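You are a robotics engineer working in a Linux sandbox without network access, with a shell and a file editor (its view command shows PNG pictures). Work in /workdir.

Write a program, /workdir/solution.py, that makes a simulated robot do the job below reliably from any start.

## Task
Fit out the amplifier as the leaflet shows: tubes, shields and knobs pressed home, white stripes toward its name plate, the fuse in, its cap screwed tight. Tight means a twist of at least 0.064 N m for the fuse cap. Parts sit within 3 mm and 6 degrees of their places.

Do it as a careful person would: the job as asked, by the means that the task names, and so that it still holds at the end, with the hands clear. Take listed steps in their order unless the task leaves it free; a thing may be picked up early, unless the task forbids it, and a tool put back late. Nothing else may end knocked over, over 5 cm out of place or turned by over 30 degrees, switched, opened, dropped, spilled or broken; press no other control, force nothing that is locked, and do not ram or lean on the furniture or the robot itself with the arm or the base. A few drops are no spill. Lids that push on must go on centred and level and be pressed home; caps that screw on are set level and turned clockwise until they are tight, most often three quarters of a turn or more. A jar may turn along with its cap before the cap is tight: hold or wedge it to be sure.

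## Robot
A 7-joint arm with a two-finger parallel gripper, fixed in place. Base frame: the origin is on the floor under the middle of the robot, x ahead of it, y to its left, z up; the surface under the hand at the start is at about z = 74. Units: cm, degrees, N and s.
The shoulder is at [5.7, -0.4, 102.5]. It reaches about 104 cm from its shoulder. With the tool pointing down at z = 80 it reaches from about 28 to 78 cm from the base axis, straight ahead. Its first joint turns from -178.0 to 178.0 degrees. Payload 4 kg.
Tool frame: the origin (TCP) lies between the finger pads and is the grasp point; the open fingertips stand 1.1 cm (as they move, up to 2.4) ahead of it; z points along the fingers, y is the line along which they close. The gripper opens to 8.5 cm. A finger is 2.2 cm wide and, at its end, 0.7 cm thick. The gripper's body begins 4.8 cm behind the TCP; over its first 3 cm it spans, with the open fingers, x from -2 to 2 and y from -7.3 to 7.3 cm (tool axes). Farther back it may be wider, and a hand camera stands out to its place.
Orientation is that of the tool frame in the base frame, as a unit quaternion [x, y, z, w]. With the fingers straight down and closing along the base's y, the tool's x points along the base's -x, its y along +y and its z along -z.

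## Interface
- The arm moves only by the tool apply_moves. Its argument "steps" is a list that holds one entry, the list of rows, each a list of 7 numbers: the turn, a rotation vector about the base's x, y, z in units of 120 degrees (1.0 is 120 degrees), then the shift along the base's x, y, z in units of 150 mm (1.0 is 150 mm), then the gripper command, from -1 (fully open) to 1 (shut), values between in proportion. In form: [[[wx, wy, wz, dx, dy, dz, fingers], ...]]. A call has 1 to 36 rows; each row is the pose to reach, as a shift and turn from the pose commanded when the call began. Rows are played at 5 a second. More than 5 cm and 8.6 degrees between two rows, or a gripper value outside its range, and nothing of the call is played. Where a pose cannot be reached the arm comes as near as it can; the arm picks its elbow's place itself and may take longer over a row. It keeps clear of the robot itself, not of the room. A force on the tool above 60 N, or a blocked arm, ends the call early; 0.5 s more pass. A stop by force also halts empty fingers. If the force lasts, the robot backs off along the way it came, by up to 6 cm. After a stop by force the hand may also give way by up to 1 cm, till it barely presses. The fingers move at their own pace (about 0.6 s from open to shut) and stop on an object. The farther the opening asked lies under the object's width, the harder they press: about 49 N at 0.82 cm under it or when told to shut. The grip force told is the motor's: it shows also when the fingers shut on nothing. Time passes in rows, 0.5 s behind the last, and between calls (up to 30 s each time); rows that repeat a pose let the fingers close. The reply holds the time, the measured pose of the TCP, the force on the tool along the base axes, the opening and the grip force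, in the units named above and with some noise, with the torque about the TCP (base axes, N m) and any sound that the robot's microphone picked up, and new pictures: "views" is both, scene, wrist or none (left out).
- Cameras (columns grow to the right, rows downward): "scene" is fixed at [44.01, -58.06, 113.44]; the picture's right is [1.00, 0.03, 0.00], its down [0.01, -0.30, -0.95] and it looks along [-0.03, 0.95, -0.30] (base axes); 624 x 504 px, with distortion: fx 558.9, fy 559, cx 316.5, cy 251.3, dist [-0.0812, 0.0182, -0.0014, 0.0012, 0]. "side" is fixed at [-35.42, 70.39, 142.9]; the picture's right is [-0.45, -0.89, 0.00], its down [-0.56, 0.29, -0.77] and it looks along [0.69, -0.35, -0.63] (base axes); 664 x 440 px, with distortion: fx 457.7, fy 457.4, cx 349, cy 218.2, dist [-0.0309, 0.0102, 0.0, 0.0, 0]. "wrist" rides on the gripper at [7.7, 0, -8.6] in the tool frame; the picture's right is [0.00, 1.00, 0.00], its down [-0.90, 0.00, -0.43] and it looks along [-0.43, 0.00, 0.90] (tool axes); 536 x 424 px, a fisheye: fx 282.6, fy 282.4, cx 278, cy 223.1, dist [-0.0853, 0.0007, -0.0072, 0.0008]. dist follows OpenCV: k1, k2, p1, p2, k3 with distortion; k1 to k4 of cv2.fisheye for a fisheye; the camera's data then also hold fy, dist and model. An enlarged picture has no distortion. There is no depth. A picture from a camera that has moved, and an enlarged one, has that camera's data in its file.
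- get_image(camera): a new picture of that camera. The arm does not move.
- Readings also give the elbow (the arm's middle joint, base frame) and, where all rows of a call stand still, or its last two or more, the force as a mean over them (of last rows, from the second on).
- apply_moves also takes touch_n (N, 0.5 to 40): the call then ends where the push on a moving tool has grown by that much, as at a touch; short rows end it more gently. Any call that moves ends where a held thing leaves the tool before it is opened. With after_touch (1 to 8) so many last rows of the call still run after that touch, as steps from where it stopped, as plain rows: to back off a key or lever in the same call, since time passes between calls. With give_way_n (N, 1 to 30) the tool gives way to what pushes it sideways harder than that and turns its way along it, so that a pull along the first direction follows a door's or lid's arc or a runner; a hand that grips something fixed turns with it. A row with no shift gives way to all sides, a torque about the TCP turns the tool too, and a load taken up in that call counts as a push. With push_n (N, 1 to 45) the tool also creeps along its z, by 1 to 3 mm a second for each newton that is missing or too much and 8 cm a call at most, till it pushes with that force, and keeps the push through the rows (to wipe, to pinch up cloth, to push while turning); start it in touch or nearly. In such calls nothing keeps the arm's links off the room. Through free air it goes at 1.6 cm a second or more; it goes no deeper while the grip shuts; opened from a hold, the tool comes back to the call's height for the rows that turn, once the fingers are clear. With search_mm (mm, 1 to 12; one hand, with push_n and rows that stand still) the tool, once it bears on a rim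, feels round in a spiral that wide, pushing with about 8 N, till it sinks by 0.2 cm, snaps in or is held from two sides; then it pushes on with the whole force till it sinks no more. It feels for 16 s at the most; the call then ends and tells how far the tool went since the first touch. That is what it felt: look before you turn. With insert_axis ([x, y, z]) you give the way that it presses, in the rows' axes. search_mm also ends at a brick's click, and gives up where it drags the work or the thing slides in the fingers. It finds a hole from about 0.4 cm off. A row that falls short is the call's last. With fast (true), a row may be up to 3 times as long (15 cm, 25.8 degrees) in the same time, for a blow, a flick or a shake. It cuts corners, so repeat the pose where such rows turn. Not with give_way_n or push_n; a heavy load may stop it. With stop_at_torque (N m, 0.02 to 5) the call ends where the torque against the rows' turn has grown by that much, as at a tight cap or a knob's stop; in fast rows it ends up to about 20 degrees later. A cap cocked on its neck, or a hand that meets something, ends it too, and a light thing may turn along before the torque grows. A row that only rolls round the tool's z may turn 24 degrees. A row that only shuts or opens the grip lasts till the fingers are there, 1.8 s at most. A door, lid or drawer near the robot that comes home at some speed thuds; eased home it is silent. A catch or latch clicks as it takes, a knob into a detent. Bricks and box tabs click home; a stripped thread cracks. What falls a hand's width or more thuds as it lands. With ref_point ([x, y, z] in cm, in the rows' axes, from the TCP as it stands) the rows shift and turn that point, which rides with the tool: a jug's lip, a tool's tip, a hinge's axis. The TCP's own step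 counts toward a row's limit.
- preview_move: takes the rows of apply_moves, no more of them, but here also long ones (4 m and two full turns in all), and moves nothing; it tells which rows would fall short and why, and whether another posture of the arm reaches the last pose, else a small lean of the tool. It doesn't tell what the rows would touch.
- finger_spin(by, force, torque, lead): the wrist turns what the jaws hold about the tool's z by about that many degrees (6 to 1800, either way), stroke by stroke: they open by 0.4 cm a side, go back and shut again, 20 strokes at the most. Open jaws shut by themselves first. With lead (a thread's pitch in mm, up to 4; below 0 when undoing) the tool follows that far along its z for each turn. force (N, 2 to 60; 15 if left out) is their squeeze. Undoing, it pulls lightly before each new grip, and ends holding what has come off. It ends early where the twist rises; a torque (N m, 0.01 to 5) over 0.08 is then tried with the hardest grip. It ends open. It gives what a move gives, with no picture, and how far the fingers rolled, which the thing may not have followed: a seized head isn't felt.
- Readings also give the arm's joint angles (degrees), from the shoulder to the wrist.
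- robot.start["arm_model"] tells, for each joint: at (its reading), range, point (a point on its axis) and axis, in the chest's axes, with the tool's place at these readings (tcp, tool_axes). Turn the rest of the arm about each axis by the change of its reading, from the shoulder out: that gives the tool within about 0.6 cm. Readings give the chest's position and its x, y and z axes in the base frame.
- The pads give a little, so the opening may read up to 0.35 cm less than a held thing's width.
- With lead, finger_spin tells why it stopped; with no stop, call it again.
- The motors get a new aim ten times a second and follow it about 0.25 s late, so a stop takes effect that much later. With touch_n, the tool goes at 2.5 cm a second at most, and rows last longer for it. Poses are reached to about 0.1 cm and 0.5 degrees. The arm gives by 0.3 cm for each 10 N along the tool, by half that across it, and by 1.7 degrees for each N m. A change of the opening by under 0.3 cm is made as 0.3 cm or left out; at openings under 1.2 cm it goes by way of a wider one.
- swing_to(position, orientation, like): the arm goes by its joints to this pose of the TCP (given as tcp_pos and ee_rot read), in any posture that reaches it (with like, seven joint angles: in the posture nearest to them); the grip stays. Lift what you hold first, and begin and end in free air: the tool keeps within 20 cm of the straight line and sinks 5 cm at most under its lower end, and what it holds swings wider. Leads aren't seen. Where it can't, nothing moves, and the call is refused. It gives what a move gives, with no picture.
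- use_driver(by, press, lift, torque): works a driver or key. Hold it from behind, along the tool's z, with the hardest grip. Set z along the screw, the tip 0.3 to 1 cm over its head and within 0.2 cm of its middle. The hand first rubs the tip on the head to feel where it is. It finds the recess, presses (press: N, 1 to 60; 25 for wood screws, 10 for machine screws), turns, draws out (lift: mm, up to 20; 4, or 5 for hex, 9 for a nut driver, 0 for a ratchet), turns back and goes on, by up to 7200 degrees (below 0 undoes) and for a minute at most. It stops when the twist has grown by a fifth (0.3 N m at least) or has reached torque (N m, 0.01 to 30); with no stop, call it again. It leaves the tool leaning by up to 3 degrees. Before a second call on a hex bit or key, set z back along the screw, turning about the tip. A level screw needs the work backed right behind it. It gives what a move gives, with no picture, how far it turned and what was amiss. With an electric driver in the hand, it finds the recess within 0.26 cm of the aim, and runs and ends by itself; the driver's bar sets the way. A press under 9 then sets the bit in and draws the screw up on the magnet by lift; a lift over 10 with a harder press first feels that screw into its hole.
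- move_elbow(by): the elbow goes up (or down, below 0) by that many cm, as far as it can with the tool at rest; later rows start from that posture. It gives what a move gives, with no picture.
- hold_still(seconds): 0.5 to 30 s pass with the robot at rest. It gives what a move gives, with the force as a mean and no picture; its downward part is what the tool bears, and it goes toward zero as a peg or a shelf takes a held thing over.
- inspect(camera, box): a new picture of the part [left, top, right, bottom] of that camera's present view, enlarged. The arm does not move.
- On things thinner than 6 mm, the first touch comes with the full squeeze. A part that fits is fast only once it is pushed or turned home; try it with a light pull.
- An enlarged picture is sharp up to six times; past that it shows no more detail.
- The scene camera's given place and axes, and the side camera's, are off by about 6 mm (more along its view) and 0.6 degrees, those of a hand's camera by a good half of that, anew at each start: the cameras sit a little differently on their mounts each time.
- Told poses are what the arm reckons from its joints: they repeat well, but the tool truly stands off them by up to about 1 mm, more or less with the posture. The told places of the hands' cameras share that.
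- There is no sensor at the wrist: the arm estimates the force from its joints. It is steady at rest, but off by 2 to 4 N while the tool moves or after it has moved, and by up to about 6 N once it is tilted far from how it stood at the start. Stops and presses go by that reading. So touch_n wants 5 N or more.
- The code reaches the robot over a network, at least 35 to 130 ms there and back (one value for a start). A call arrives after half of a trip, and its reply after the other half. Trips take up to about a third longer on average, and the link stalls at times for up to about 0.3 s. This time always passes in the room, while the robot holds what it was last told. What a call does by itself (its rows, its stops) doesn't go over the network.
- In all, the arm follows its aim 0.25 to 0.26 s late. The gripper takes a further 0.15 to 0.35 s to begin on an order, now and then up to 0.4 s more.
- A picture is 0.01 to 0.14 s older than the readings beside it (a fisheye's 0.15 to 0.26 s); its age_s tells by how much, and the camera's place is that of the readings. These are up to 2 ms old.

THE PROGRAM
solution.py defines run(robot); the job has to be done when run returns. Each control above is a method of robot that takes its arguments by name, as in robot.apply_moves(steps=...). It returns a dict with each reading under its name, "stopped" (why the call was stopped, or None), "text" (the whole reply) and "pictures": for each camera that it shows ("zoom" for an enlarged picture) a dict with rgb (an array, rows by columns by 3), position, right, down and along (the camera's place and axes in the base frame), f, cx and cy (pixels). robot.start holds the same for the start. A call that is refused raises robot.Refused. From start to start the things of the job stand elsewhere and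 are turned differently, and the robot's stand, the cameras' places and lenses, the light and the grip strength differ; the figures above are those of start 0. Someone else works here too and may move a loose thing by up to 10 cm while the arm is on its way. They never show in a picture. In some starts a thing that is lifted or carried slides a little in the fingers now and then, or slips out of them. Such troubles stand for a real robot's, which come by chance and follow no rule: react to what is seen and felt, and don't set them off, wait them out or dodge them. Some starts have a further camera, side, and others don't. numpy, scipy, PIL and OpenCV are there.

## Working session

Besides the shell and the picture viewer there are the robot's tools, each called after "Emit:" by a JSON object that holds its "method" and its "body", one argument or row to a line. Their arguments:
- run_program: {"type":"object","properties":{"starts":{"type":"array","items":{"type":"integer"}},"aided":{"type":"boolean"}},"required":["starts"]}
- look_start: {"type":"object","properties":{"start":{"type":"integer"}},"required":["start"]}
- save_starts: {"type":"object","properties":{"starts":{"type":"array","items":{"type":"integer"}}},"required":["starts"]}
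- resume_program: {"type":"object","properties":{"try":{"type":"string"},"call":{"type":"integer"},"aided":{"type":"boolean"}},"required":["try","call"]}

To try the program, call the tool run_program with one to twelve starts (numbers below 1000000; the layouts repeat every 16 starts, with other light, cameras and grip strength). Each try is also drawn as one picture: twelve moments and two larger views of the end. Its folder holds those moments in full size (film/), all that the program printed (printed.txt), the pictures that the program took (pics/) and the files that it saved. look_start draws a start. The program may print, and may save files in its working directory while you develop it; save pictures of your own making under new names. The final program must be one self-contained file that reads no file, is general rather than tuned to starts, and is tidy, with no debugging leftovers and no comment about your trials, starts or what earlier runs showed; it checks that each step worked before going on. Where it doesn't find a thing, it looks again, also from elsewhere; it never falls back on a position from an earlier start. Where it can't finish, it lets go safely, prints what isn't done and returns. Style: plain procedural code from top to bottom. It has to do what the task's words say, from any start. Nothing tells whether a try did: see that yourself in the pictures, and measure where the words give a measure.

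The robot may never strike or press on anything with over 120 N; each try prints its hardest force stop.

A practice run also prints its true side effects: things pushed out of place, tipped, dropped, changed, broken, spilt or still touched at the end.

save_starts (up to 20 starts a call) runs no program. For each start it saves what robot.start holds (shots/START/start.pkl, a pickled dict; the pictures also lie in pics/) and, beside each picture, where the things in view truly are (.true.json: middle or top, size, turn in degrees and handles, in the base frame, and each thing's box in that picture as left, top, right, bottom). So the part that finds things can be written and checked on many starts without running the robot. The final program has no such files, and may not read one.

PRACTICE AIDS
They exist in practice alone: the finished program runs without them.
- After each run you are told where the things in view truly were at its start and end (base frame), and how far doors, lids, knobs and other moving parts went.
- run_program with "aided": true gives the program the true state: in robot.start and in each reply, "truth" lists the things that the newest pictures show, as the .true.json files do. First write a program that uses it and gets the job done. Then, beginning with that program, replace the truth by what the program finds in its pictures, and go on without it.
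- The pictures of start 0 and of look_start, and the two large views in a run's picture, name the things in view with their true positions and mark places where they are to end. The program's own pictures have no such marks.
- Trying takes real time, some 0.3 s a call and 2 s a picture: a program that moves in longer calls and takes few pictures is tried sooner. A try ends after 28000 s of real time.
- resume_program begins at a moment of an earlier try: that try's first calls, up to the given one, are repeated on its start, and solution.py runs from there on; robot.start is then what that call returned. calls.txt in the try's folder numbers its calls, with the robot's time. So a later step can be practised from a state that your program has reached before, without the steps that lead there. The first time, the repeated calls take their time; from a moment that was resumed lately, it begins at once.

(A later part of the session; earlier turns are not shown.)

```bash
cd /workdir && ls runs | tail -20 && cat runs/046_start280/printed.txt | head -60
```

```text
038_start259
039_start259
040_start259
041_start259
042_start259
043_start259
044_start271
045_start259
046_start273
046_start274
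046_start275
046_start276
046_start278
046_start279
046_start280
046_start283
046_start284
046_start285
046_start286
046_start287
Setback: the rectifier slipped out of the fingers.
Setback: the arm stopped on its way (stopped in row 6: the arm was blocked (arm near the robot's body); the commanded pose is now the measured one).
Setback: the arm stopped on its way (the arm was blocked (arm near the robot's body); the commanded pose is now the measured one).
Setback: the fuse cap does not sit in its place.
Setback: the fuse cap slipped out of the fingers.
Setback: the fuse cap slipped out of the fingers.
Setback: the fuse cap slipped out of the fingers.
Setback: the fuse cap slipped out of the fingers.
Setback: the arm stopped on its way (stopped in row 2: the arm was blocked; the commanded pose is now the measured one).
Setback: the fuse cap slipped out of the fingers.
Setback: the fuse cap slipped out of the fingers.
Setback: the fuse cap is not where it was.
Setback: the fuse cap is not where it was.
Setback: the fuse cap is not where it was.
Setback: the fuse cap is not where it was.
Setback: the fuse cap is not where it was.
Setback: the fuse cap is not where it was.
Stopped: no fuse cap could be found and fitted. Not fitted: fuse cap, knob, knob.
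```

```bash
cd /workdir && sed -n 1,700p solution.py
```

```text
"""Fits out the tube amplifier in the order of its leaflet.

The hand camera finds the amplifier and is calibrated on its sockets. Every part is found by fitting its
outline to pictures, stood upright first if it lies, taken from above, measured in the hand, pressed or
screwed home, and checked in place. Lengths are in cm, angles in degrees, poses are 4 x 4 matrices.
"""
from contextlib import contextmanager, suppress
from types import SimpleNamespace

import cv2
import numpy as np
from scipy import ndimage
from scipy.optimize import least_squares
from scipy.spatial.transform import Rotation


class Trouble(Exception):
    """A step did not work out; the message says how."""


# ---------------------------------------------------------------- geometry

EX, EY, EZ = np.eye(3)


def unit(v):
    v = np.asarray(v, float)
    return v / np.maximum(np.linalg.norm(v, axis=-1, keepdims=True), 1e-12)


def pose(rotation=np.eye(3), position=(0, 0, 0)):
    """One 4 x 4 pose, or a stack of them."""
    rotation, position = np.asarray(rotation, float), np.asarray(position, float)
    result = np.zeros(np.broadcast_shapes(rotation.shape[:-2], position.shape[:-1]) + (4, 4))
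    result[..., :3, :3], result[..., :3, 3], result[..., 3, 3] = rotation, position, 1
    return result


def shift(vector):
    return pose(position=vector)


def turn(axis, degrees=1.0):
    """The pose that turns about an axis through the origin."""
    vector = np.asarray(axis, float) * np.radians(degrees)[..., None]
    return pose(Rotation.from_rotvec(vector.reshape(-1, 3)).as_matrix().reshape(vector.shape + (3,)))


def inverse(frame):
    rotation = np.swapaxes(frame[..., :3, :3], -1, -2)
    return pose(rotation, -(rotation @ frame[..., :3, 3:])[..., 0])


def place(frame, points):
    """Points of a frame (or of each frame of a stack) in its parent's axes."""
    points = np.asarray(points, float)
    if points.ndim == 1:
        return frame[..., :3, :3] @ points + frame[..., :3, 3]
    return points @ np.swapaxes(frame[..., :3, :3], -1, -2) + frame[..., None, :3, 3]


def twist(step):
    """The pose for a small step: three shifts in cm, then three turns in degrees."""
    return shift(step[:3]) @ turn(step[3:])


def turn_between(first, second):
    """The rotation vector in degrees that takes the first orientation to the second."""
    change = second[..., :3, :3] @ np.swapaxes(first[..., :3, :3], -1, -2)
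    return Rotation.from_matrix(change.reshape(-1, 3, 3)).as_rotvec(degrees=True).reshape(change.shape[:-1])


def angle(first, second):
    return np.degrees(np.arccos(np.clip(np.sum(unit(first) * unit(second), axis=-1), -1, 1)))


def bearing(vector):
    return np.degrees(np.arctan2(vector[..., 1], vector[..., 0]))


def wrapped(degrees):
    return (degrees + 180) % 360 - 180


def ring(degrees):
    """Level unit vectors with these bearings."""
    radians = np.radians(degrees)
    return np.stack([np.cos(radians), np.sin(radians), np.zeros_like(radians)], axis=-1)


def grid(*ranges):
    """All combinations of the given values, one to a row."""
    return np.stack(np.meshgrid(*ranges, indexing="ij"), axis=-1).reshape(-1, len(ranges)).astype(float)


def distance(first, second):
    return np.linalg.norm(first[..., :3, 3] - second[..., :3, 3], axis=-1)


def between(first, second, step=3.0, step_degrees=6.0):
    """Poses along the straight way from the first pose (left out) to the second."""
    rotation = turn_between(first, second)
    count = int(np.ceil(max(distance(first, second) / step, np.linalg.norm(rotation) / step_degrees, 1)))
    share = np.arange(1, count + 1)[:, None] / count
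    return pose((turn(rotation * share) @ first)[:, :3, :3], first[:3, 3] + share * (second - first)[:3, 3])


# ---------------------------------------------------------------- the arm's joints

JOINT_MARGIN = np.array([10, 10, 10, 12, 12, 7, 14])
# For each joint, the range that it works well in and how many degrees beyond it cost one unit.
# Past the first joint's range, the upper arm has to dodge the mast on the robot's stand.
EASY_JOINTS = np.array([[-120, 100, 6], [-90, 90, 30], [-60, 60, 30], [30, 150, 15], [-70, 70, 40], [25, 100, 11],
                        [-130, 130, 30]])
FINGERS_DOWN = turn(EY, 180)


def arm_chain(job, joints):
    """For a stack of joint angles: the tool's poses, and each joint's point and axis."""
    model = job.arm
    frame = np.tile(job.chest, (len(joints), 1, 1))
    points, axes = [], []
    for index, (point, axis) in enumerate(zip(model["point"], unit(model["axis"]))):
        points.append(place(frame, point))
        axes.append(frame[:, :3, :3] @ axis)
        frame = frame @ shift(point) @ turn(axis, joints[:, index] - model["at"][index]) @ shift(-point)
    return frame @ pose(model["tool_axes"].T, model["tcp"]), np.stack(points, 1), np.stack(axes, 1)


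def solve_joints(job, targets, joints):
    """Joint angles near the given ones for each target pose, and whether they reach it well inside their ranges."""
    joints = np.array(np.broadcast_to(joints, (len(targets), 7)), float)
    ease = np.array([1, 1, 0.25, 1, 1, 1, 1])
    for _ in range(16):
        tools, points, axes = arm_chain(job, joints)
        error = np.hstack([(targets - tools)[:, :3, 3] / 30, np.radians(turn_between(tools, targets))])
        jacobian = np.concatenate([np.cross(axes, tools[:, None, :3, 3] - points) / 30, axes], axis=2) * ease[:, None]
        normal = np.swapaxes(jacobian, 1, 2) @ jacobian + 0.002 * np.eye(6)
        step = np.degrees(jacobian @ np.linalg.solve(normal, error[..., None]))[..., 0] * ease
        joints = wrapped(joints + step * np.minimum(1, 35 / (np.abs(step).max(axis=1, keepdims=True) + 1e-9)))
    low, high = job.arm["range"].T
    inside = np.all((joints > low + JOINT_MARGIN) & (joints < high - JOINT_MARGIN), axis=1)
    return joints, inside & (np.abs(error).max(axis=1) < 0.004)


def postures(job, targets):
    """Elbow-up joint angles for each target pose, and a cost that is infinite out of reach."""
    wrists = place(targets, [0, 0, -31]) - job.shoulder
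    joints = np.tile([0.0, 35, 0, 80, 0, 65, 0], (len(targets), 1))
    joints[:, 0] = bearing(wrists)
    tools = arm_chain(job, joints)[0]
    joints[:, 6] = -np.sum(turn_between(tools, targets) * tools[:, :3, 2], axis=1)
    joints, reached = solve_joints(job, targets, joints)
    low, high, slack = EASY_JOINTS.T
    strain = np.sum(np.abs(joints - np.clip(joints, low, high)) / slack, axis=1)
    return joints, np.where(reached & (joints[:, 5] > 8) & (joints[:, 0] < 116), strain, np.inf)


# ---------------------------------------------------------------- the things and their sizes

# The amplifier's frame lies on the floor under the middle of the chassis; the name plate faces its -y.
TABLE_TOP, BOARD_TOP, BLOCK_TOP, RACK_TOP, CHASSIS_TOP = 74.0, 75.2, 76.4, 76.6, 80.2
SURFACES = [((-200, 200), (-200, 200), TABLE_TOP), ((-36, 36), (-14, 14), BOARD_TOP), ((30, 33), (-9, -6), BLOCK_TOP),
            ((-34.5, -22), (-11, 11), RACK_TOP), ((-17, 17), (-10, 10), CHASSIS_TOP)]
FURNITURE = [((-200, -54.5), (-200, -19.8), 89.5), ((-200, -60), (-8, 80), 112)]  # the cabinet and plant by the table
BIG_SOCKETS = [(x, 5.5, 81.4) for x in (-5.2, 0.0, 5.2)]
SMALL_SOCKETS = [(x, -1.8, 81.1) for x in (-5.5, 0.0, 5.5)]
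FUSE_HOLDER = (-12.45, -5.0, 82.0)
SHAFTS = [(7.0, -7.2, 81.75), (13.5, -7.2, 81.75)]
BIG_HOLES = [(-31.5, y, RACK_TOP) for y in (-7.5, 0.0, 7.5)]
SMALL_HOLES = [(-24.5, y, RACK_TOP) for y in (-7.5, 0.0, 7.5)]
FUSE_HOLES = [(31.5, -7.5, BLOCK_TOP)]
LEAFLET_FACE = np.array([[-21, 0, 74.4], [21, 0, 74.4], [21, 15, 100.4], [-21, 15, 100.4]])
BASKET_RIM = np.array([[-12.4, -15.4, 83], [12.4, -15.4, 83], [12.4, 15.4, 83], [-12.4, 15.4, 83]])


def round_shape(hull, rims, sides=None, opaque=None, paint=(), stripe=None, lie=90, **more):
    """A thing that is round about its z axis, made of pieces (foot, head, radius at foot, radius at head).

    hull: the room it takes; rims: the circles (height, radius) that it shows; sides: the pieces whose sides
    show; opaque: the pieces that hide others; paint: pieces with their colour; lie: its tilt when it lies.
    """
    sides = sides or hull
    return SimpleNamespace(hull=hull, rims=np.array(rims), sides=sides, opaque=np.array(opaque or sides), paint=paint,
                           length=hull[-1][1], radius=max(max(piece[2:]) for piece in hull), stripe=stripe,
                           stripe_seen=False, lie=lie, **more)


def stripe_along(corners, width):
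    """A stripe on a part's -y side through these corners (radius, height): its points, directions and normals."""
    corners = np.array([[0, -radius, height] for radius, height in corners])
    points = np.vstack([np.linspace(start, end, 13)[2:-2] for start, end in zip(corners, corners[1:])])
    directions = np.repeat(unit(np.diff(corners, axis=0)), 9, axis=0)
    return SimpleNamespace(points=points, directions=directions, normals=np.cross(EX, directions), width=width)


def big_tube(length, upper_disc, shoulder, crown, colour):
    base, cone = (1.0, 2.98, 1.58, 1.58), (shoulder, crown, 1.57, 1.13)
    return round_shape(
        hull=[(0, 1.0, 0.98, 0.98), (1.0, shoulder + 0.3, 1.6, 1.6), (shoulder + 0.3, length, 1.3, 1.3)],
        rims=[(1.0, 1.58), (2.98, 1.58), (3.73, 1.355), (upper_disc, 1.355), (crown - 0.07, 1.1)],
        sides=[base, (3.5, shoulder, 1.58, 1.58), cone],
        opaque=[(0, 1.0, 0.9, 0.9), base, (3.65, 3.73, 1.35, 1.35), (3.73, upper_disc, 0.7, 0.7),
                (upper_disc - 0.08, upper_disc, 1.35, 1.35), (shoulder - 0.1, crown - 0.07, 1.45, 1.1)],
        paint=[(base, colour)], width=3.16, grip=(1.0, shoulder), holes=BIG_HOLES, sink=1.0, seat=80.4,
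        stripe=stripe_along([(1.62, 1.1), (1.62, 2.88)], 0.4))


# A part's origin is the middle of its foot, and its stripe faces its -y. grip: between which
# heights it may be held; holes: where it can stand, sink: how deep; seat: its foot's height when it is home.
SHAPES = {
    "rectifier": big_tube(8.1, 6.8, 7.08, 7.82, "red"),
    "power tube": big_tube(9.9, 7.59, 8.42, 9.52, "black"),
    "small tube": round_shape(
        hull=[(0, 0.7, 0.65, 0.65), (0.7, 5.6, 1.05, 1.05)],
        rims=[(0.7, 1.05), (1.1, 1.05), (1.85, 0.89), (4.0, 0.89), (4.68, 0.9), (5.36, 0.72)],
        sides=[(0.7, 4.68, 1.05, 1.05), (4.68, 5.36, 0.9, 0.72)],
        opaque=[(0, 0.7, 0.6, 0.6), (0.7, 1.1, 1.05, 1.05), (1.77, 1.85, 0.89, 0.89), (1.85, 4.0, 0.5, 0.5),
                (3.92, 4.0, 0.89, 0.89), (4.68, 5.36, 0.9, 0.72)],
        width=2.1, grip=(1.4, 4.7), holes=SMALL_HOLES, sink=0.7, seat=80.4),
    "shield": round_shape(
        hull=[(0, 6.4, 1.44, 1.44)], rims=[(0, 1.3), (0, 1.44), (1.1, 1.47), (6.4, 1.44), (6.4, 0.49)],
        paint=[((0, 6.4, 1.44, 1.44), "metal")], width=2.88, grip=(1.3, 6.4), holes=[], sink=0.0, seat=80.2),
    "fuse": round_shape(
        hull=[(0, 3.2, 0.315, 0.315)], rims=[(height, 0.315) for height in (0, 0.62, 2.58, 3.2)],
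        sides=[(0, 3.2, 0.305, 0.305), (0.62, 2.58, 0.04, 0.04)],
        opaque=[(0, 0.62, 0.31, 0.31), (2.58, 3.2, 0.31, 0.31)],
        width=0.63, grip=(0.0, 3.2), holes=FUSE_HOLES, sink=1.2, seat=80.2),
    "fuse cap": round_shape(
        hull=[(0, 1.15, 1.15, 1.15), (1.15, 3.0, 1.19, 1.19)], rims=[(0, 0.81), (0, 1.15), (2.96, 1.14), (3.0, 0.825)],
        opaque=[(0, 2.96, 1.15, 1.15)],
        paint=[((0, 3.0, 1.15, 1.15), "black"), ((3.0, 3.01, 0.8, 0.0), "yellow"), ((-0.01, 0, 0.0, 1.1), "black")],
        width=2.36, grip=(0.2, 3.0), holes=[], sink=0.0, seat=80.8),
    "knob": round_shape(
        hull=[(0, 0.42, 1.24, 1.24), (0.42, 1.83, 1.06, 1.05)], rims=[(0, 0.33), (0, 1.24), (0.42, 1.24), (1.83, 1.03)],
        paint=[((0.42, 1.83, 1.06, 1.05), "black"), ((1.83, 1.84, 1.0, 0.1), "black"), ((-0.01, 0, 0.1, 1.2), "black")],
        width=2.12, grip=(0.5, 1.8), holes=[], sink=0.0, seat=80.5, lie=100,
        stripe=stripe_along([(1.09, 0.42), (1.09, 1.86), (0.08, 1.86)], 0.24)),
}

# Fittings have their origin at their top.
BIG_SOCKET = round_shape(hull=[(-1.2, 0, 1.653, 1.653)], rims=[(0, 1.653), (0, 1.06)])
SMALL_SOCKET = round_shape(hull=[(-0.9, 0, 1.223, 1.223)], rims=[(0, 1.223), (0, 0.73)])
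HOLDER = round_shape(hull=[(-1.8, -1.45, 1.1, 1.1), (-1.45, 0, 0.68, 0.68)],
                     rims=[(-1.8, 1.1), (-1.45, 1.1), (0, 0.68), (0, 0.46)])
SHAFT = round_shape(hull=[(-1.55, -1.35, 0.6, 0.6), (-1.35, 0, 0.3, 0.3)], rims=[(-1.35, 0.295)],
                    sides=[(-1.35, -0.25, 0.295, 0.295)])
FITTINGS = ([(BIG_SOCKET, spot) for spot in BIG_SOCKETS] + [(SMALL_SOCKET, spot) for spot in SMALL_SOCKETS]
            + [(HOLDER, FUSE_HOLDER)] + [(SHAFT, spot) for spot in SHAFTS])

# The leaflet's steps: the kind of part and the fitting that it goes to.
STEPS = ([("rectifier", FITTINGS[0])] + [("power tube", fitting) for fitting in FITTINGS[1:3]]
         + [(kind, fitting) for kind in ("small tube", "shield") for fitting in FITTINGS[3:6]]
         + [("fuse", FITTINGS[6]), ("fuse cap", FITTINGS[6])] + [("knob", fitting) for fitting in FITTINGS[7:]])
CAP_TRAVEL, CAP_PITCH, CAP_TORQUE = 0.45, 1.5, 0.15  # cm of thread, mm a turn, N m
DOWN = 0.48  # a part that stands higher than this over its seat is stuck on a rim
WORK_AREA = ((-53.5, -20.5), (54.0, 25.0))
CLEAR_MATCH, SURE_MATCH, FAINT_MATCH = 0.5, 0.38, 0.25

# The hand camera's place on the tool, as its readings give it.
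CAMERA_MOUNT = pose(np.array([[0, 1, 0], [-0.9026, 0, -0.4305], [-0.4305, 0, 0.9026]]).T, (7.7, 0, -8.63))
FULL_OPENING = 8.5


# ---------------------------------------------------------------- obstacles

def box(frame, *spans):
    """An obstacle (pose of its middle, half sizes, whether it is round) from its spans along x, y and z."""
    low, high = np.sort(np.array(spans, float)).T
    return frame @ shift((low + high) / 2), (high - low) / 2, False


def drum(frame, radius, heights):
    return box(frame, (-radius, radius), (-radius, radius), heights)[:2] + (True,)


def hull_drums(shape, frame):
    return [drum(frame, max(lower, upper), (foot, head)) for foot, head, lower, upper in shape.hull]


def fixed_things(job):
    found = [box(job.amp, xs, ys, (0, top)) for xs, ys, top in SURFACES + FURNITURE] + job.bystanders
    for side in (-1, 1):
        found.append(box(job.amp, (9.3 * side, 16.1 * side), (3.7, 7.7), (CHASSIS_TOP, 87.2)))
        found.append(box(job.amp, (9.8 * side, 15.6 * side), (2.2, 9.2), (CHASSIS_TOP, 86.8)))
    for shape, spot in FITTINGS:
        found += hull_drums(shape, job.amp @ shift(spot))
    return found


def obstacles(job, without=()):
    """All that is known to be in the room, apart from the given parts and the one in the hand."""
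    column = [drum(shift(place(job.chest, job.arm["point"][0]) * [1, 1, 0]), 9.0, (0, 110))]
    found = column if job.amp is None else column + fixed_things(job)
    for part in job.parts:
        if part is not job.held and not any(part is other for other in without):
            found += hull_drums(part.shape, part.pose)
< truncated lines 298-403 >
...ints(job.held.shape))
        points, margins = np.vstack([points, carried]), np.concatenate([margins, np.zeros(len(carried))])
    return clearance(things + job.unexplored, place(tools, points), margins)


# ---------------------------------------------------------------- moving

def tool_pose(job):
    return pose(Rotation.from_quat(job.reading["ee_rot"]).as_matrix(), job.reading["tcp_pos"])


@contextmanager
def attempt(job):
    """Lets the work go on after a step that fails, and keeps in mind whether it did."""
    try:
        yield
        job.troubled = False
    except (Trouble, job.robot.Refused) as trouble:
        print(f"Setback: {trouble}.")
        job.troubled = True


def lose(job, part, point, message):
    """Strikes the part from the list, to be sought again round the point."""
    job.parts = [other for other in job.parts if other is not part]
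    job.losses.append((part.kind, point))
    job.held, job.lost_near = None, point
    raise Trouble(message)


def note(job, reading, aim=None):
    """Keeps a reading, its sounds, and the arm's aim: where it stands, unless it got to the given one."""
    job.reading, job.at_rest = reading, False
    job.heard += "".join(line for line in reading["text"].splitlines() if line.startswith("heard"))
    tool = tool_pose(job)
    arrived = (aim is not None and not reading["stopped"] and distance(aim, tool) < 0.25
               and np.linalg.norm(turn_between(aim, tool)) < 1.2)
    job.aim = aim if arrived else tool
    if job.held and reading["finger_gap"] < 0.4 * job.held.shape.width:
        lose(job, job.held, tool[:3, 3], f"the {job.held.kind} slipped out of the fingers")
    return arrived


def rest(job):
    """Lets the arm come to rest, if it has just moved."""
    if not job.at_rest:
        note(job, job.robot.hold_still(seconds=0.6), job.aim)
        job.aim, job.at_rest = job.aim if distance(job.aim, tool_pose(job)) < 0.13 else tool_pose(job), True


def play(job, poses, opening=None, **options):
    """Moves the tool through the poses, one to a row; tells whether it got to the last."""
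    job.opening = job.opening if opening is None else opening
    fingers = float(np.clip(1 - 2 * job.opening / FULL_OPENING, -1, 1))
    while len(poses):
        count = min(36, int(np.argmax(np.append(np.linalg.norm(turn_between(job.aim, poses), axis=1) > 110, True))))
        now, poses = poses[:count], poses[count:]
        turns, shifts = turn_between(job.aim, now) / 120, (now - job.aim)[:, :3, 3] / 15
        rows = np.column_stack([turns, shifts, np.full(count, fingers)])
        reading = job.robot.apply_moves(steps=[rows.tolist()], views="none", **options)
        if not note(job, reading, now[-1]):
            return False
    return True


def glide(job, *targets, step=3.5, **options):
    """Moves the tool along straight lines through the targets."""
    corners = [job.aim, *targets]
    return play(job, np.concatenate([between(first, second, step, 2.2 * step)
                                     for first, second in zip(corners, corners[1:])]), **options)


def set_fingers(job, opening):
    if opening != job.opening:
        play(job, job.aim[None], opening)


def push(job, force, rows, **options):
    """Pushes straight down with this force for so many rows."""
    play(job, np.array([job.aim] * rows), push_n=force, insert_axis=[0, 0, -1], **options)
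    job.aim = tool_pose(job)


def swing(job, target, joints, splits=3):
    """Goes to the target by the arm's joints, in two halves if the whole is refused; tells whether it got there."""
    quaternion = Rotation.from_matrix(target[:3, :3]).as_quat()
    try:
        return note(job, job.robot.swing_to(position=target[:3, 3].tolist(), orientation=quaternion.tolist(),
                                            like=joints.tolist()), target)
    except job.robot.Refused:
        start = np.array(job.reading["joint angles"])
        if np.abs(joints - start).max() < 30:
            return glide(job, target)
        halfway = (start + joints) / 2
        return (splits > 0 and swing(job, arm_chain(job, halfway[None])[0][0], halfway, splits - 1)
                and swing(job, target, joints, splits - 1))


def raised(job, tool, joints, height):
    """The pose that much higher, drawn toward the robot as far as its reach needs, with its joint angles."""
    inward = unit((job.shoulder - tool[:3, 3]) * [1, 1, 0])
    poses = shift(height * (EZ + np.outer([0, 0.3, 0.6, 1.0], inward))) @ tool
    solved, reached = solve_joints(job, poses, joints)
    return (poses[np.argmax(reached)], solved[np.argmax(reached)]) if reached.any() else (tool, joints)


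def plan_way(job, target, joints):
    """The lowest way to the target with room all along it: straight up, across, and straight down.

    Returns the two upper corners and the joint angles to swing to between them (None: go straight), or None.
    """
    things, opening = obstacles(job), job.reading["finger_gap"]
    strays = [box(np.eye(4), (-200, 200), (-200, 200), (0, BOARD_TOP + 2.6))] if distance(job.aim, target) > 4 else []
    start = np.array(job.reading["joint angles"])
    ends = hand_clearance(job, np.array([job.aim, target]), opening, things)
    best = (-np.inf, None)
    for level in sorted({min(job.aim[2, 3], target[2, 3]), max(job.aim[2, 3], target[2, 3]), *range(84, 116, 4)}):
        if level < min(job.aim[2, 3], target[2, 3]):
            continue
        first, first_joints = raised(job, job.aim, start, max(level - job.aim[2, 3], 0))
        last, last_joints = raised(job, target, joints, max(level - target[2, 3], 0))
        change = np.abs(last_joints - first_joints).max()
        straight = change < 35 and abs(first_joints[2]) < 20
        if straight:
            across = between(first, last, 1.5, 4)
        else:
            across = arm_chain(job, np.linspace(first_joints, last_joints, int(change / 2.5) + 2))[0]
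        legs = [between(job.aim, first, 1.0), across, between(last, target, 1.0)]
        wanted = [min(1.0, ends[0] - 0.1), min(1.0, *ends) - 0.1 if straight else 1.8, min(1.0, ends[1] - 0.1)]
        spare = min(hand_clearance(job, leg, opening, things + strays * (leg is across)).min() - room
                    for leg, room in zip(legs, wanted))
        if spare > best[0]:
            best = (spare, (first, last, None if straight else last_joints))
        if spare >= 0:
            break
    return best[1] if best[0] > -0.7 else None


def aloft(job, heading):
    """A pose high over the table, near the robot."""
    return shift(job.shoulder * [1, 1, 0] + 42 * ring(heading) + 108 * EZ) @ turn(EZ, heading + 180) @ FINGERS_DOWN


def climb(job):
    """Takes the hand aloft; if that way seems to have no room, it feels its way up first."""
    target = aloft(job, bearing(job.aim[:3, 3]))
    if plan_way(job, target, postures(job, target[None])[0][0]) is None:
        glide(job, raised(job, job.aim, np.array(job.reading["joint angles"]), 8)[0], step=0.4, touch_n=8)
    travel(job, target, detour=False)


def travel(job, target, detour=True):
    """Takes the tool to the target, clear of all that is known."""
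    joints, strain = postures(job, target[None])
    for _ in range(3 if np.isfinite(strain[0]) else 0):
        way = plan_way(job, target, joints[0])
        if way is None and detour:
            climb(job)
            way, detour = plan_way(job, target, joints[0]), False
        if way is None:
            break
        first, last, swing_joints = way
        if swing_joints is None:
            arrived = glide(job, *[corner for corner in (first, last)
                                   if min(distance(corner, job.aim), distance(corner, target)) > 0.01], target)
        else:
            arrived = ((distance(job.aim, first) < 0.01 or glide(job, first)) and swing(job, last, swing_joints)
                       and (distance(last, target) < 0.01 or glide(job, target)))
        if arrived:
            return
        if job.reading["stopped"]:
            raise Trouble(f"the arm stopped on its way ({job.reading['stopped']})")
    job.refused.append(target)
    raise Trouble("the hand found no way to a pose")


# ---------------------------------------------------------------- pictures

def told_pose(job, picture):
    """The hand camera's pose as the picture tells it, less its mean offset from what the tool's readings give."""
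    axes = Rotation.from_matrix(np.array([picture[name] for name in ("right", "down", "along")]).T).as_matrix()
    told, expected = pose(axes, picture["position"]), tool_pose(job) @ CAMERA_MOUNT
    job.offsets.append([*(expected - told)[:3, 3], *turn_between(told, expected)])
    offset = np.mean(job.offsets, axis=0)
    return shift(told[:3, 3] + offset[:3]) @ turn(offset[3:]) @ pose(axes)


def read_picture(job, picture):
    """A picture of the hand camera with its told pose and its edge field."""
    rgb = picture["rgb"].astype(np.float32)
    tone = cv2.GaussianBlur(np.sqrt(rgb + 8), (0, 0), 1.25)
    detail = 1.5 * (tone - cv2.GaussianBlur(tone, (0, 0), 3.0))
    across, down = (cv2.Sobel(detail, cv2.CV_32F, *order, scale=1 / 8) for order in ((1, 0), (0, 1)))
    power = np.sum(across ** 2 + down ** 2, axis=2)
    faint = max(2.4 * np.sqrt(np.percentile(power, 35)), 0.045)
    field = np.dstack([np.sum(across ** 2 - down ** 2, axis=2), 2 * np.sum(across * down, axis=2)])
    return SimpleNamespace(rgb=rgb, tone=tone, faint=faint, fields={0: field / (power + faint ** 2)[..., None]},
                           told=told_pose(job, picture), opening=job.reading["finger_gap"],
                           focus=np.array([picture["f"], picture.get("fy", picture["f"])]),
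                           centre=np.array([picture["cx"], picture["cy"]]), fisheye=picture.get("dist"))


def camera_pose(job, shot):
    return shot.told @ job.camera_error


def shot_tool(shot):
    """Where the tool stood when the picture was taken."""
    return shot.told @ inverse(CAMERA_MOUNT)


def project(shot, points):
    """Pixels of points given in the camera's axes."""
    if shot.fisheye is None:
        return points[..., :2] / np.maximum(points[..., 2:], 0.1) * shot.focus + shot.centre
    slant = np.arctan2(np.linalg.norm(points[..., :2], axis=-1), points[..., 2])
    bent = slant * np.polyval([*shot.fisheye[::-1], 1], slant ** 2)
    return unit(points[..., :2]) * bent[..., None] * shot.focus + shot.centre


def sample(image, pixels):
    """The image's values at these pixels (any array of them); zero outside it."""
    flat = np.ascontiguousarray(pixels, np.float32).reshape(-1, 2)
    padded = np.zeros((len(flat) // 1024 + 1, 1024, 2), np.float32)
    padded.reshape(-1, 2)[:len(flat)] = flat
    values = cv2.remap(image, padded, None, cv2.INTER_LINEAR)
    return values.reshape((-1,) + image.shape[2:])[:len(flat)].reshape(pixels.shape[:-1] + image.shape[2:])


def in_picture(shot, pixels, border=3):
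    return np.all((pixels > border) & (pixels < np.array(shot.rgb.shape[1::-1]) - 1 - border), axis=-1)


def snap(job, point, size):
    """An enlarged picture of the hand camera that shows a ball of this radius round the point."""
    rest(job)
    local = place(inverse(job.aim @ CAMERA_MOUNT @ job.camera_error), point)
    rim = local + size * unit(np.cross(local, ring(np.arange(0, 360, 45))))
    pixels = project(job.lens, rim)
    centre, half = (pixels.max(0) + pixels.min(0)) / 2, np.maximum(np.ptp(pixels, axis=0) / 2, 42)
    limit = np.array(job.lens.rgb.shape[1::-1])
    corners = np.concatenate([np.clip(centre - half, 0, limit - 40), np.clip(centre + half, 40, limit)])
    reply = job.robot.inspect(camera="wrist", box=[int(round(value)) for value in corners])
    return read_picture(job, reply["pictures"]["zoom"])


def view_candidates(job, point, reach):
    """Tool poses that have the point in the free part of the hand camera's view, and the ways to their cameras."""
    outward = bearing(point - job.shoulder)
    leans = np.vstack([[0, 0], grid(outward + np.arange(0, 360, 60), [16, 32])])
    tools = (turn(ring(leans[:, 0] + 90), -leans[:, 1])[:, None]
             @ turn(EZ, outward + 180 + np.arange(-150, 151, 30)) @ FINGERS_DOWN).reshape(-1, 4, 4)
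    tools = np.concatenate([tools, pose(job.aim[:3, :3])[None]])
    sights = unit(np.array([[0, -0.1, 1], [0, -0.45, 1], [-0.38, -0.25, 1], [0.38, -0.25, 1]]))
    tools, sights = np.repeat(tools, len(sights), axis=0), np.tile(sights, (len(tools), 1))
    cameras = tools @ CAMERA_MOUNT
    ways = -(cameras[:, :3, :3] @ sights[..., None])[..., 0]
    return shift(point + reach * ways - cameras[:, :3, 3]) @ tools, ways


def look_at(job, point, size, reach, wanted=EZ, earlier=(), without=(), eagerness=1.0):
    """Goes where the hand camera sees the point, from near the wanted side and not as in the earlier shots."""
    tools, ways = view_candidates(job, point, reach)
    joints, cost = postures(job, tools)
    cost = cost + eagerness * angle(ways, wanted) / 20 + np.abs(joints - job.reading["joint angles"]).max(axis=1) / 70
    for shot in earlier:
        cost += np.maximum(34 - angle(ways, shot.told[:3, 3] - point), 0) / 4
    things, screens = obstacles(job), obstacles(job, without)
    probes = point + np.vstack([[0, 0, 0.3], ring(np.arange(0, 360, 60)) * min(0.4 * size, 1.5) + 0.3 * EZ])
    order = np.argsort(cost)[:min(np.isfinite(cost).sum(), 200)]
    cost[order] += [6 * out_of_sight(screens, probes, point + reach * way).mean() for way in ways[order]]
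    for index in order[np.argsort(cost[order])]:
        if (hand_clearance(job, tools[index:index + 1], job.reading["finger_gap"], things)[0] > 2.0
                and plan_way(job, tools[index], joints[index])):
            travel(job, tools[index])
            return snap(job, point, size)
    if reach > 44:
        raise Trouble("no place to look from")
    climb(job)
    return look_at(job, point, size, reach + 6, wanted, earlier, without, eagerness)


# ---------------------------------------------------------------- fitting outlines to pictures

def self_hidden(shape, points, eye):
    """Which points the shape's own opaque pieces hide from the eye, all in the shape's frame."""
    foot, head, lower, upper = shape.opaque.T[:, :, None]
    rays = eye - points
    ends = (np.stack([foot + 0.01, head - 0.01]) - points[:, 2]) / (rays[:, 2] + 1e-9)
    enter, leave = np.maximum(ends.min(axis=0), 0), np.minimum(ends.max(axis=0), 1)
    closest = -np.sum(points[:, :2] * rays[:, :2], axis=1) / (np.sum(rays[:, :2] ** 2, axis=1) + 1e-9)
    spots = points + np.stack([enter, leave, np.clip(closest, enter, leave)])[..., None] * rays
    radius = lower + (upper - lower) * (spots[..., 2] - foot) / (head - foot)
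    return np.any((enter < leave) & (np.hypot(spots[..., 0], spots[..., 1]) < radius - 0.02), axis=(0, 1))


def round_outline(shape, eye, spacing):
    """Points on the edges that a round shape shows to the eye, and the edges' directions there."""
```

```bash
cd /workdir && sed -n 298,403p solution.py
```

```text
    return found


def clearance(things, points, margins=0.0, cap=3.0):
    """For each row of points (rows x points x 3), the least room left between its points and the things."""
    flat = points.reshape(-1, 3).astype(np.float32)
    margins = np.broadcast_to(margins, points.shape[:-1]).ravel()
    room = np.full(len(flat), cap, np.float32)
    for frame, half, is_round in things:
        extent = np.abs(frame[:3, :3]) @ half + cap
        near = np.flatnonzero(flat[:, 2] - margins < frame[2, 3] + extent[2])
        for axis in (0, 1):
            near = near[np.abs(flat[near, axis] - frame[axis, 3]) - margins[near] < extent[axis]]
        local = np.abs(place(inverse(frame), flat[near]))
        if is_round:
            local, half = np.column_stack([np.hypot(local[:, 0], local[:, 1]), local[:, 2]]), half[1:]
        beyond = local - half
        gap = np.linalg.norm(np.maximum(beyond, 0), axis=1) + np.minimum(beyond.max(axis=1), 0)
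        room[near] = np.minimum(room[near], gap - margins[near])
    return room.reshape(points.shape[:-1]).min(axis=-1)


def ray_spans(things, starts, rays, shrink=0.0):
    """Where each ray enters and leaves each thing, in lengths of the ray (things x rays); a miss leaves first."""
    frames = inverse(np.array([thing[0] for thing in things]))
    half = np.array([thing[1] for thing in things])[:, None] - shrink
    is_round = np.array([thing[2] for thing in things])
    starts = place(frames, np.broadcast_to(starts, rays.shape))
    rays = rays @ np.swapaxes(frames[:, :3, :3], 1, 2) + 1e-9
    midway, reach = -starts / rays, half / np.abs(rays)
    flat_starts, flat_rays = starts[is_round, :, :2], rays[is_round, :, :2]
    pace = np.sum(flat_rays ** 2, axis=-1)
    closest = -np.sum(flat_starts * flat_rays, axis=-1) / pace
    inside = (half[is_round, :, 0] ** 2 - np.sum((flat_starts + closest[..., None] * flat_rays) ** 2, axis=-1)) / pace
    midway[is_round, :, :2] = closest[..., None]
    reach[is_round, :, :2] = (np.sign(inside) * np.sqrt(np.abs(inside)))[..., None]
    return (midway - reach).max(axis=-1), (midway + reach).min(axis=-1)


def out_of_sight(things, points, eye):
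    hidden = []
    for batch in np.array_split(points, len(points) // 2000 + 1):
        enter, leave = ray_spans(things, batch, eye - batch, shrink=0.06)
        hidden.append(np.any((enter < leave) & (leave > 0) & (enter < 1), axis=0))
    return np.concatenate(hidden)


def surface_height(job, points):
    """The height of the surface under each point."""
    x, y, _ = np.moveaxis(place(inverse(job.amp), points), -1, 0)
    height = np.zeros(x.shape)
    for (left, right), (front, back), top in SURFACES:
        height[(x > left) & (x < right) & (y > front) & (y < back)] = top
    return height


def fingertip_reach(opening):
    """How far the fingertips stand ahead of the TCP at this opening."""
    return np.sqrt(5.75 ** 2 - (opening / 2 - 0.57) ** 2) - 3.3


def hand_boxes(opening, tool=np.eye(4)):
    """The fingers from their tips back (four boxes each), then the palm and what is mounted on the hand."""
    tip, inner = fingertip_reach(opening), opening / 2
    found = []
    for width, outer, heights in ((1.1, inner + 0.75, (tip - 0.8, tip)),
                                  (1.1, inner + 1.35, (tip - 4.2, tip - 0.7)),
                                  (1.5, inner + 3.2, (tip - 5.6, tip - 4.1)),
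                                  (1.95, inner / 2 + 5.3, (-8.6, tip - 5.6))):
        found += [box(tool, (-width, width), (side * inner, side * outer), heights) for side in (-1, 1)]
    return found + [box(tool, (-2, 2), (-2, 2), (-9, -4.8)), box(tool, (-5.3, -3), (-1.7, 1.7), (-11.8, -8.1)),
                    box(tool, (6.5, 9.8), (-1.3, 1.3), (-14.1, -8.3)), box(tool, (3, 7.8), (-4.5, 4.5), (-16.4, -14.1))]


def fingertips(opening):
    """Points on the edges of the fingers' ends in the tool's frame."""
    lattice = grid([-1, 0, 1], [-1, 1], [-1, 1])
    return np.vstack([place(frame, lattice * half) for frame, half, _ in hand_boxes(opening)[:2]])


def hand_points(opening):
    """Points all over the hand and wrist in the tool's frame, and the room that each needs."""
    points, margins = [], []
    fineness = [(0.56, 0.0)] * 2 + [(0.85, 0.1)] * 2 + [(1.5, 0.35)] * 5 + [(1.7, 0.7)] * 3
    for (frame, half, _), (spacing, margin) in zip(hand_boxes(opening), fineness):
        lattice = grid(*[np.linspace(-1, 1, int(np.ceil(2 * size / spacing)) + 1) for size in half])
        lattice = lattice[np.abs(lattice).max(axis=1) == 1]
        points.append(place(frame, lattice * half))
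        margins.append(np.full(len(lattice), margin))
    points.append(np.outer([-11.5, -14, -17, -20, -24, -28, -31], EZ))
    margins.append([4.6, 4.6, 4.8, 5.0, 5.5, 6.0, 7.0])
    return np.vstack(points), np.concatenate(margins)


def hull_points(shape):
    """Points all over a part, in its own frame."""
    return np.vstack([ring(np.arange(0, 360, 30)) * max(lower, upper) + height * EZ
                      for foot, head, lower, upper in shape.hull
                      for height in np.linspace(foot, head, int(head - foot) + 2)])


def hand_clearance(job, tools, opening, things):
    """The room round the hand, with the part that it holds, at each of the tool's poses."""
    points, margins = hand_points(opening)
    if job.held:
        carried = place(job.in_hand, hull_points(job.held.shape))
```

```bash
cd /workdir && cat src/55_amplifier.py src/85_fitting.py src/90_main.py
```

```text
# ---------------------------------------------------------------- finding the amplifier

def socket_edges(eye):
    """The outer rims of the six sockets' tops, in the amplifier's frame."""
    spokes = ring(np.arange(0, 360, 10))
    points = [spot + spokes * shape.radius for shape, spot in FITTINGS[:6]]
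    return np.vstack(points), np.tile(np.cross(EZ, spokes), (6, 1))


def guess_amplifier(job, shot):
    """The likeliest poses of the amplifier in one wide picture, from the pattern of its sockets."""
    cell, count = 0.25, 400
    origin = shot.told[:3, 3] * [1, 1, 0] - cell * count / 2 * np.array([1, 1, 0])
    cells = origin + np.pad(grid(np.arange(count), np.arange(count)) * cell, ((0, 0), (0, 1)))
    to_camera = inverse(camera_pose(job, shot))
    roundness = {}
    for shape, spot in FITTINGS[0], FITTINGS[3]:
        total = 0
        for radius in shape.radius, shape.rims[:, 1].min():
            for spoke in ring(np.arange(0, 360, 30)):
                pixels, normals = drawn(shot, place(to_camera, cells + spoke * radius + spot[2] * EZ),
                                        to_camera[:3, :3] @ np.cross(EZ, spoke))
                total = total + edge_match(shot, pixels, normals, blur=0.7)
        roundness[shape.radius] = cv2.dilate(np.sqrt(np.maximum(total, 0)).reshape(count, count), np.ones((2, 2)))
    guesses = []
    for heading in range(0, 360, 3):
        total = sum(np.roll(roundness[shape.radius], -np.round(place(turn(EZ, heading), spot)[:2] / cell).astype(int),
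                            axis=(0, 1)) for shape, spot in FITTINGS[:6])
        guesses.append((total.max(), shift(cells[np.argmax(total)]) @ turn(EZ, heading)))
    return [frame for _, frame in sorted(guesses, key=lambda guess: -guess[0])[:4]]


def fit_amplifier(job, shots, frame, reaches):
    """The amplifier's pose near the given one that suits the shots, and how well its sockets match there."""
    def placed(values):
        return frame @ twist([values[0], values[1], values[2], 0, 0, values[3]])

    outline = visible_outline(job, socket_edges, [])
    frame = placed(fit_outline(shots, outline, lambda values: in_cameras(job, shots, placed(values)),
                               [1, 1, 0.5, 3], reaches))
    matches = outline_matches(shots, outline, in_cameras(job, shots, frame))
    return frame, matches.sum() / max(len(matches), 100 * len(shots))


def spot_amplifier(job, shot, reaches):
    """The amplifier's pose that suits one picture best, and its match."""
    fits = [fit_amplifier(job, [shot], guess, reaches) for guess in guess_amplifier(job, shot)]
    return max(fits, key=lambda fit: fit[1])


def calibrate(job, shots):
    """Fits how the hand camera truly sits, together with the amplifier's pose; tells how well the sockets match."""
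    outline = visible_outline(job, socket_edges, [])
    sockets = BIG_SOCKETS + SMALL_SOCKETS
    seen = []
    for shot, frame in zip(shots, in_cameras(job, shots, job.amp)):
        frame, _ = fit_amplifier(job, [shot], shift(best_slide(shot, outline, frame, 1.8)) @ job.amp, [0.2, 0.15, 0.1])
        seen.append(unit(place(in_cameras(job, [shot], frame)[0], sockets)))
    amp = pose(job.amp[:3, :3], job.amp[:3, 3] * [1, 1, 0])
    spread = np.array([0.4, 0.4, 0.5, 0.5, 0.5, 0.5, 1, 1, 0.03, 2])

    def placing(values):
        job.camera_error = twist(values[:6])
        job.amp = amp @ twist([values[6], values[7], values[8], 0, 0, values[9]])
        return in_cameras(job, shots, job.amp)

    def misfit(values):
        return np.append(800 * (unit(place(placing(values), sockets)) - seen), values / spread)

    rough = least_squares(misfit, np.zeros(10), loss="soft_l1").x
    values = fit_outline(shots, outline, placing, spread, [0.15, 0.1, 0.08, 0.06], rough)
    return min(outline_matches([shot], outline, [frame]).mean() for shot, frame in zip(shots, placing(values)))


def wide_views(job):
    """Wide pictures from where the hand stands, then from high above the table, all round the robot's front."""
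    yield job.lens
    here = bearing(job.aim[:3, 3])
    for heading in sorted(range(-90, 91, 30), key=lambda heading: abs(heading - here)):
        travel(job, aloft(job, heading) @ turn(EY, 20))
        rest(job)
        yield read_picture(job, job.robot.get_image(camera="wrist")["pictures"]["wrist"])


def find_amplifier(job):
    """Finds the amplifier by its sockets, and calibrates the hand camera on them."""
    for shot in wide_views(job):
        frame, match = spot_amplifier(job, shot, [0.6, 0.4, 0.3])
        if match < 0.35:
            continue
        sockets = place(frame, [0, 2, 81.3])
        overview = look_at(job, sockets, 13, 36)
        frame, match = spot_amplifier(job, overview, [0.6, 0.4, 0.2])
        if match < 0.45:
            continue
        unknown, job.amp, sockets = job.unexplored, frame, place(frame, [0, 2, 81.3])
        job.unexplored = [box(frame, (-80, 80), (20, 80), (0, 102)), box(frame, (-80, -19), (-40, 20), (0, 88)),
                          box(frame, (19, 80), (-40, 20), (0, 88))]
        outward = bearing(sockets - job.shoulder)
        side = 1 if job.reading["joint angles"][6] > 0 else -1
        shots = [overview]
        for heading, height, reach in ((125, 45, 25), (70, 75, 22), (0, 55, 26), (-70, 45, 23), (-125, 70, 30)):
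            way = ring(outward + side * heading) + np.tan(np.radians(height)) * EZ
            shots.append(look_at(job, sockets, 9, reach, way, eagerness=4))
        if calibrate(job, shots) > 0.45:
            return
        job.amp, job.unexplored, job.camera_error = None, unknown, np.eye(4)
    raise Trouble("the amplifier was not found")


def align_amplifier(job, shots):
    """Refines the amplifier's turn about its sockets on the tube rack and the fuse block, far out on its board."""
    tops = [np.array([[left, front, top], [right, front, top], [right, back, top], [left, back, top]])
            for (left, right), (front, back), top in SURFACES[2:4]]
    edges = [np.vstack(column) for column in zip(*(polygon_outline(corners, 0.3) for corners in tops))]
    pivot = job.amp @ shift(2 * EY)

    def placed(values):
        return pivot @ turn(EZ, values[0]) @ shift(-2 * EY)

    job.amp = placed(fit_outline(shots, visible_outline(job, lambda eye: edges, []),
                                 lambda values: in_cameras(job, shots, placed(values)), [0.5], [0.4, 0.3, 0.2, 0.15]))


def find_polygon(job, shots, corners, xs, ys, headings):
    """The pose, among these places in the amplifier's frame, of a thing with this rim; None if it is not there."""
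    points, directions = polygon_outline(corners, 3.0)
    choices = grid(xs, ys, headings)
    frames = job.amp @ shift(choices * [1, 1, 0]) @ turn(EZ, choices[:, 2])
    total = np.zeros(len(frames))
    for shot in shots:
        for batch in np.array_split(np.arange(len(frames)), 40):
            seen = inverse(camera_pose(job, shot)) @ frames[batch]
            pixels, normals = drawn(shot, place(seen, points), directions @ np.swapaxes(seen[:, :3, :3], 1, 2))
            total[batch] += edge_match(shot, pixels, normals, blur=shot.focus[0] / 110).sum(axis=1)
    outline = visible_outline(job, lambda eye: polygon_outline(corners, 1.0), [])
    fits = []
    for frame in frames[np.argsort(-total)[:6]]:
        def placed(values):
            return frame @ twist([values[0], values[1], 0, 0, 0, values[2]])

        frame = placed(fit_outline(shots, outline, lambda values: in_cameras(job, shots, placed(values)),
                                   [1, 1, 3], [0.8, 0.6, 0.3]))
        matches = outline_matches(shots, outline, in_cameras(job, shots, frame))
        fits.append((matches.sum() / max(len(matches), 80), frame))
    match, frame = max(fits, key=lambda fit: fit[0])
    return frame if match > 0.4 else None


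# ---------------------------------------------------------------- fitting a part

def press_home(job, move):
    """Presses the held part home till it snaps in, and lets go; what slides in the grip is pressed from above."""
    part = job.held
    for force in (14, 22, 30, 37):
        if "snap" not in job.heard and height_over(job, move.goal) > -0.35:
            push(job, force, 6)
            state(job, f"push {force}")
    push(job, 2, 5)
    state(job, "unloaded")
    let_go(job, move.opening)
    part.pose = move.goal
    if "snap" not in job.heard:
        upright = turn(np.cross(job.aim[:3, 2], -EZ), np.degrees(1.0)) @ job.aim
        tool = pose(upright[:3, :3], place(part.pose, (part.shape.length + fingertip_reach(0) + 0.7) * EZ))
        glide(job, shift(EZ) @ tool)
        set_fingers(job, 0)
        glide(job, shift(-1.3 * EZ) @ tool, step=0.15, touch_n=6)
        state(job, "on top")
        push(job, 45, 9)
        state(job, "pressed")
        push(job, 2, 5)
        glide(job, shift(EZ) @ tool, step=1.0)
    if "snap" not in job.heard:
        raise Trouble(f"the {part.kind} did not snap home")


def screw_tight(job, move):
    """Screws the held cap down till it stays tight, and lets go."""
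    cap, job.held = job.held, None
    cap.pose, tight = move.goal, 0
    for _ in range(6):
        if tight < 2:
            note(job, job.robot.finger_spin(by=1200, force=15, torque=CAP_TORQUE, lead=CAP_PITCH))
            log(job, "spin", job.reading["fingers rolled"], job.reading["strokes"], job.reading["stopped"], np.round(height_over(job, move.goal), 2), job.heard)
            tight = tight + 1 if "torque" in (job.reading["stopped"] or "") else 0
    job.opening = job.reading["finger_gap"]
    glide(job, over(cap, job.aim, job.opening), step=1.0)
    if tight < 2:
        raise Trouble("the fuse cap did not get tight")


def check_place(job, part, home):
    """Looks at the part in its place: is it there, straight, with its stripe to the name plate?"""
    part.pose, screens = home, obstacles(job, [part] + [other for other in job.parts if distance(other.pose, home) < 1])
    set_fingers(job, FULL_OPENING)
    shot = look_at_part(job, part, stripe_side(part))
    frame, match = fit_part(job, [shot], SHAPES[part.kind], home, screens, [0.3, 0.2, 0.1, 0.06],
                            (0.1, 0.1, 0.1, 1, 1, 1))
    part.pose = pose(home[:3, :3], frame[:3, 3])
    if part.shape.stripe:
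        find_stripe(job, [shot], part, screens)
        part.pose = stood_straight(job, shot, part.shape, part.pose)
    log(job, "check", round(match, 2), np.round((inverse(home) @ frame)[:3, 3], 2), np.round(tilt(frame), 1), where(job, part))
    if match < FAINT_MATCH or distance(frame, home) > 0.35 or tilt(frame) > 5:
        raise Trouble(f"the {part.kind} does not sit in its place")
    if part.shape.stripe and (not part.shape.stripe_seen or angle(part.pose[:3, 0], home[:3, 0]) > 4):
        raise Trouble(f"the {part.kind}'s stripe does not face the name plate")
    part.pose, part.fitted = home, True


def install(job, move, spot, home):
    """Fits the held part in its place."""
    part = job.held
    tops = [other.pose[2, 3] + other.shape.length for other in job.parts
            if other.fitted and distance(other.pose, home) < 2]
    job.heard = ""
    start = shift(CAP_TRAVEL * EZ * (part.kind == "fuse cap")) @ move.goal
    depth = max([spot[2]] + tops) - start[2, 3]
    if not (bring_down(job, start, depth) or bring_down(job, start, depth)):
        glide(job, holding_at(job, start, depth + 2), step=0.5)
        raise Trouble(f"the {part.kind} did not go in")
    if part.kind == "fuse":
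        let_go(job, move.opening)
    elif part.kind == "fuse cap":
        screw_tight(job, move)
    else:
        press_home(job, move)
    check_place(job, part, home)


def make_room(job, part):
    """Moves the nearest loose part out of this one's way."""
    others = [other for other in job.parts if other is not part and not other.fitted]
    gaps = [np.linalg.norm(middle(other.shape, other.pose) - middle(part.shape, part.pose)) for other in others]
    if not any(gaps[index] < 14 and relocate(job, others[index]) for index in np.argsort(gaps)):
        raise Trouble(f"there is no way to take the {part.kind}")


def teeters(job, part):
    """Whether a light part lies where a slight roll would take it over an edge."""
    if part.shape.holes or abs(tilt(part.pose) - 90) > 5:
        return False
    spots = middle(part.shape, part.pose) + np.outer([-0.6, 0.6], np.cross(part.pose[:3, 2], EZ))
    return np.any(surface_height(job, spots) < spots[:, 2] - part.shape.radius - 0.6)


def secure_edges(job):
    """Takes parts that teeter on the board's edges to safety, since any touch of the board may set them rolling.

    Those nearest to the table's front edge go first.
    """
    for _ in range(3):
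        parts = [part for part in job.parts if teeters(job, part)]
        if parts:
            log(job, "===== secure", [part.kind for part in parts])
            with attempt(job):
                tidy_up(job)
                relocate(job, min(parts, key=lambda part: place(inverse(job.amp), middle(part.shape, part.pose))[1]))


def advance(job, part, spot):
    """Brings the part one move nearer to its place, or into it."""
    home = job.amp @ shift([spot[0], spot[1], part.shape.seat])
    keep(f"state_{job.reading['t']:06.1f}.pkl", job)
    if job.troubled or tilt(part.pose) > 8 or part.shape.stripe:
        locate(job, part)
    move = plan_move(job, part, home)
    if move is None:
        return make_room(job, part)
    log(job, "move: pitch", round(angle(move.grasp[:3, 2], -EZ)), "cost", round(move.cost, 1), "open", round(move.opening - move.width, 2), "to", np.round((inverse(job.amp) @ move.goal)[:3, 3], 1), "tilt", round(tilt(move.goal)))
    take(job, part, move)
    if distance(move.goal, home) < 0.1:
        install(job, move, spot, home)
    else:
        put_down(job, move.goal, move.opening)


def fit_out(job, kind, spot):
    """Does one step of the leaflet, with new tries where something goes wrong."""
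    log(job, "=====", kind, spot)
    for _ in range(16):
        with attempt(job):
            tidy_up(job)
            if not loose_parts(job, kind):
                search(job)
            parts = loose_parts(job, kind)
            if not parts:
                break
            part = min(parts, key=lambda part: (part.tries // 6, tilt(part.pose) > 8, distance(part.pose, job.aim)))
            part.tries += 1
            advance(job, part, spot)
            if part.fitted:
                return
    raise Trouble(f"no {kind} could be found and fitted")


# ---------------------------------------------------------------- the job

def start_job(robot):
    start = robot.start
    job = SimpleNamespace(robot=robot, arm={name: np.array(value, float) for name, value in start["arm_model"].items()},
                          chest=pose(np.array(start["chest axes"]).T, start["chest position"]), opening=FULL_OPENING,
                          camera_error=np.eye(4), heard="", amp=None, parts=[], held=None, in_hand=None, lost_near=None,
                          troubled=False, bystanders=[], refused=[], losses=[], offsets=[],
                          unexplored=[box(np.eye(4), (-200, 200), (-200, 200), (0, 100.5))])
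    job.shoulder = place(job.chest, job.arm["point"][1])
    note(job, start)
    job.lens = read_picture(job, start["pictures"]["wrist"])
    return job


def withdraw(job):
    """Sets down what the hand may still hold, and takes it clear of everything."""
    for tries in range(5):
        with suppress(Trouble, job.robot.Refused):
            if job.held and tries > 2:
                set_straight_down(job)
            recover(job)
            return climb(job)


def run(robot):
    job = start_job(robot)
    steps = list(STEPS)
    try:
        find_amplifier(job)
        take_stock(job)
        if missing_kinds(job):
            search(job)
        keep("stock.pkl", job)
        secure_edges(job)
        while steps:
            kind, (_, spot) = steps[0]
            fit_out(job, kind, spot)
            del steps[0]
        print("The amplifier is fitted out.")
    except (Trouble, robot.Refused) as trouble:
        print(f"Stopped: {trouble}. Not fitted: {', '.join(kind for kind, _ in steps)}.")
    withdraw(job)
```

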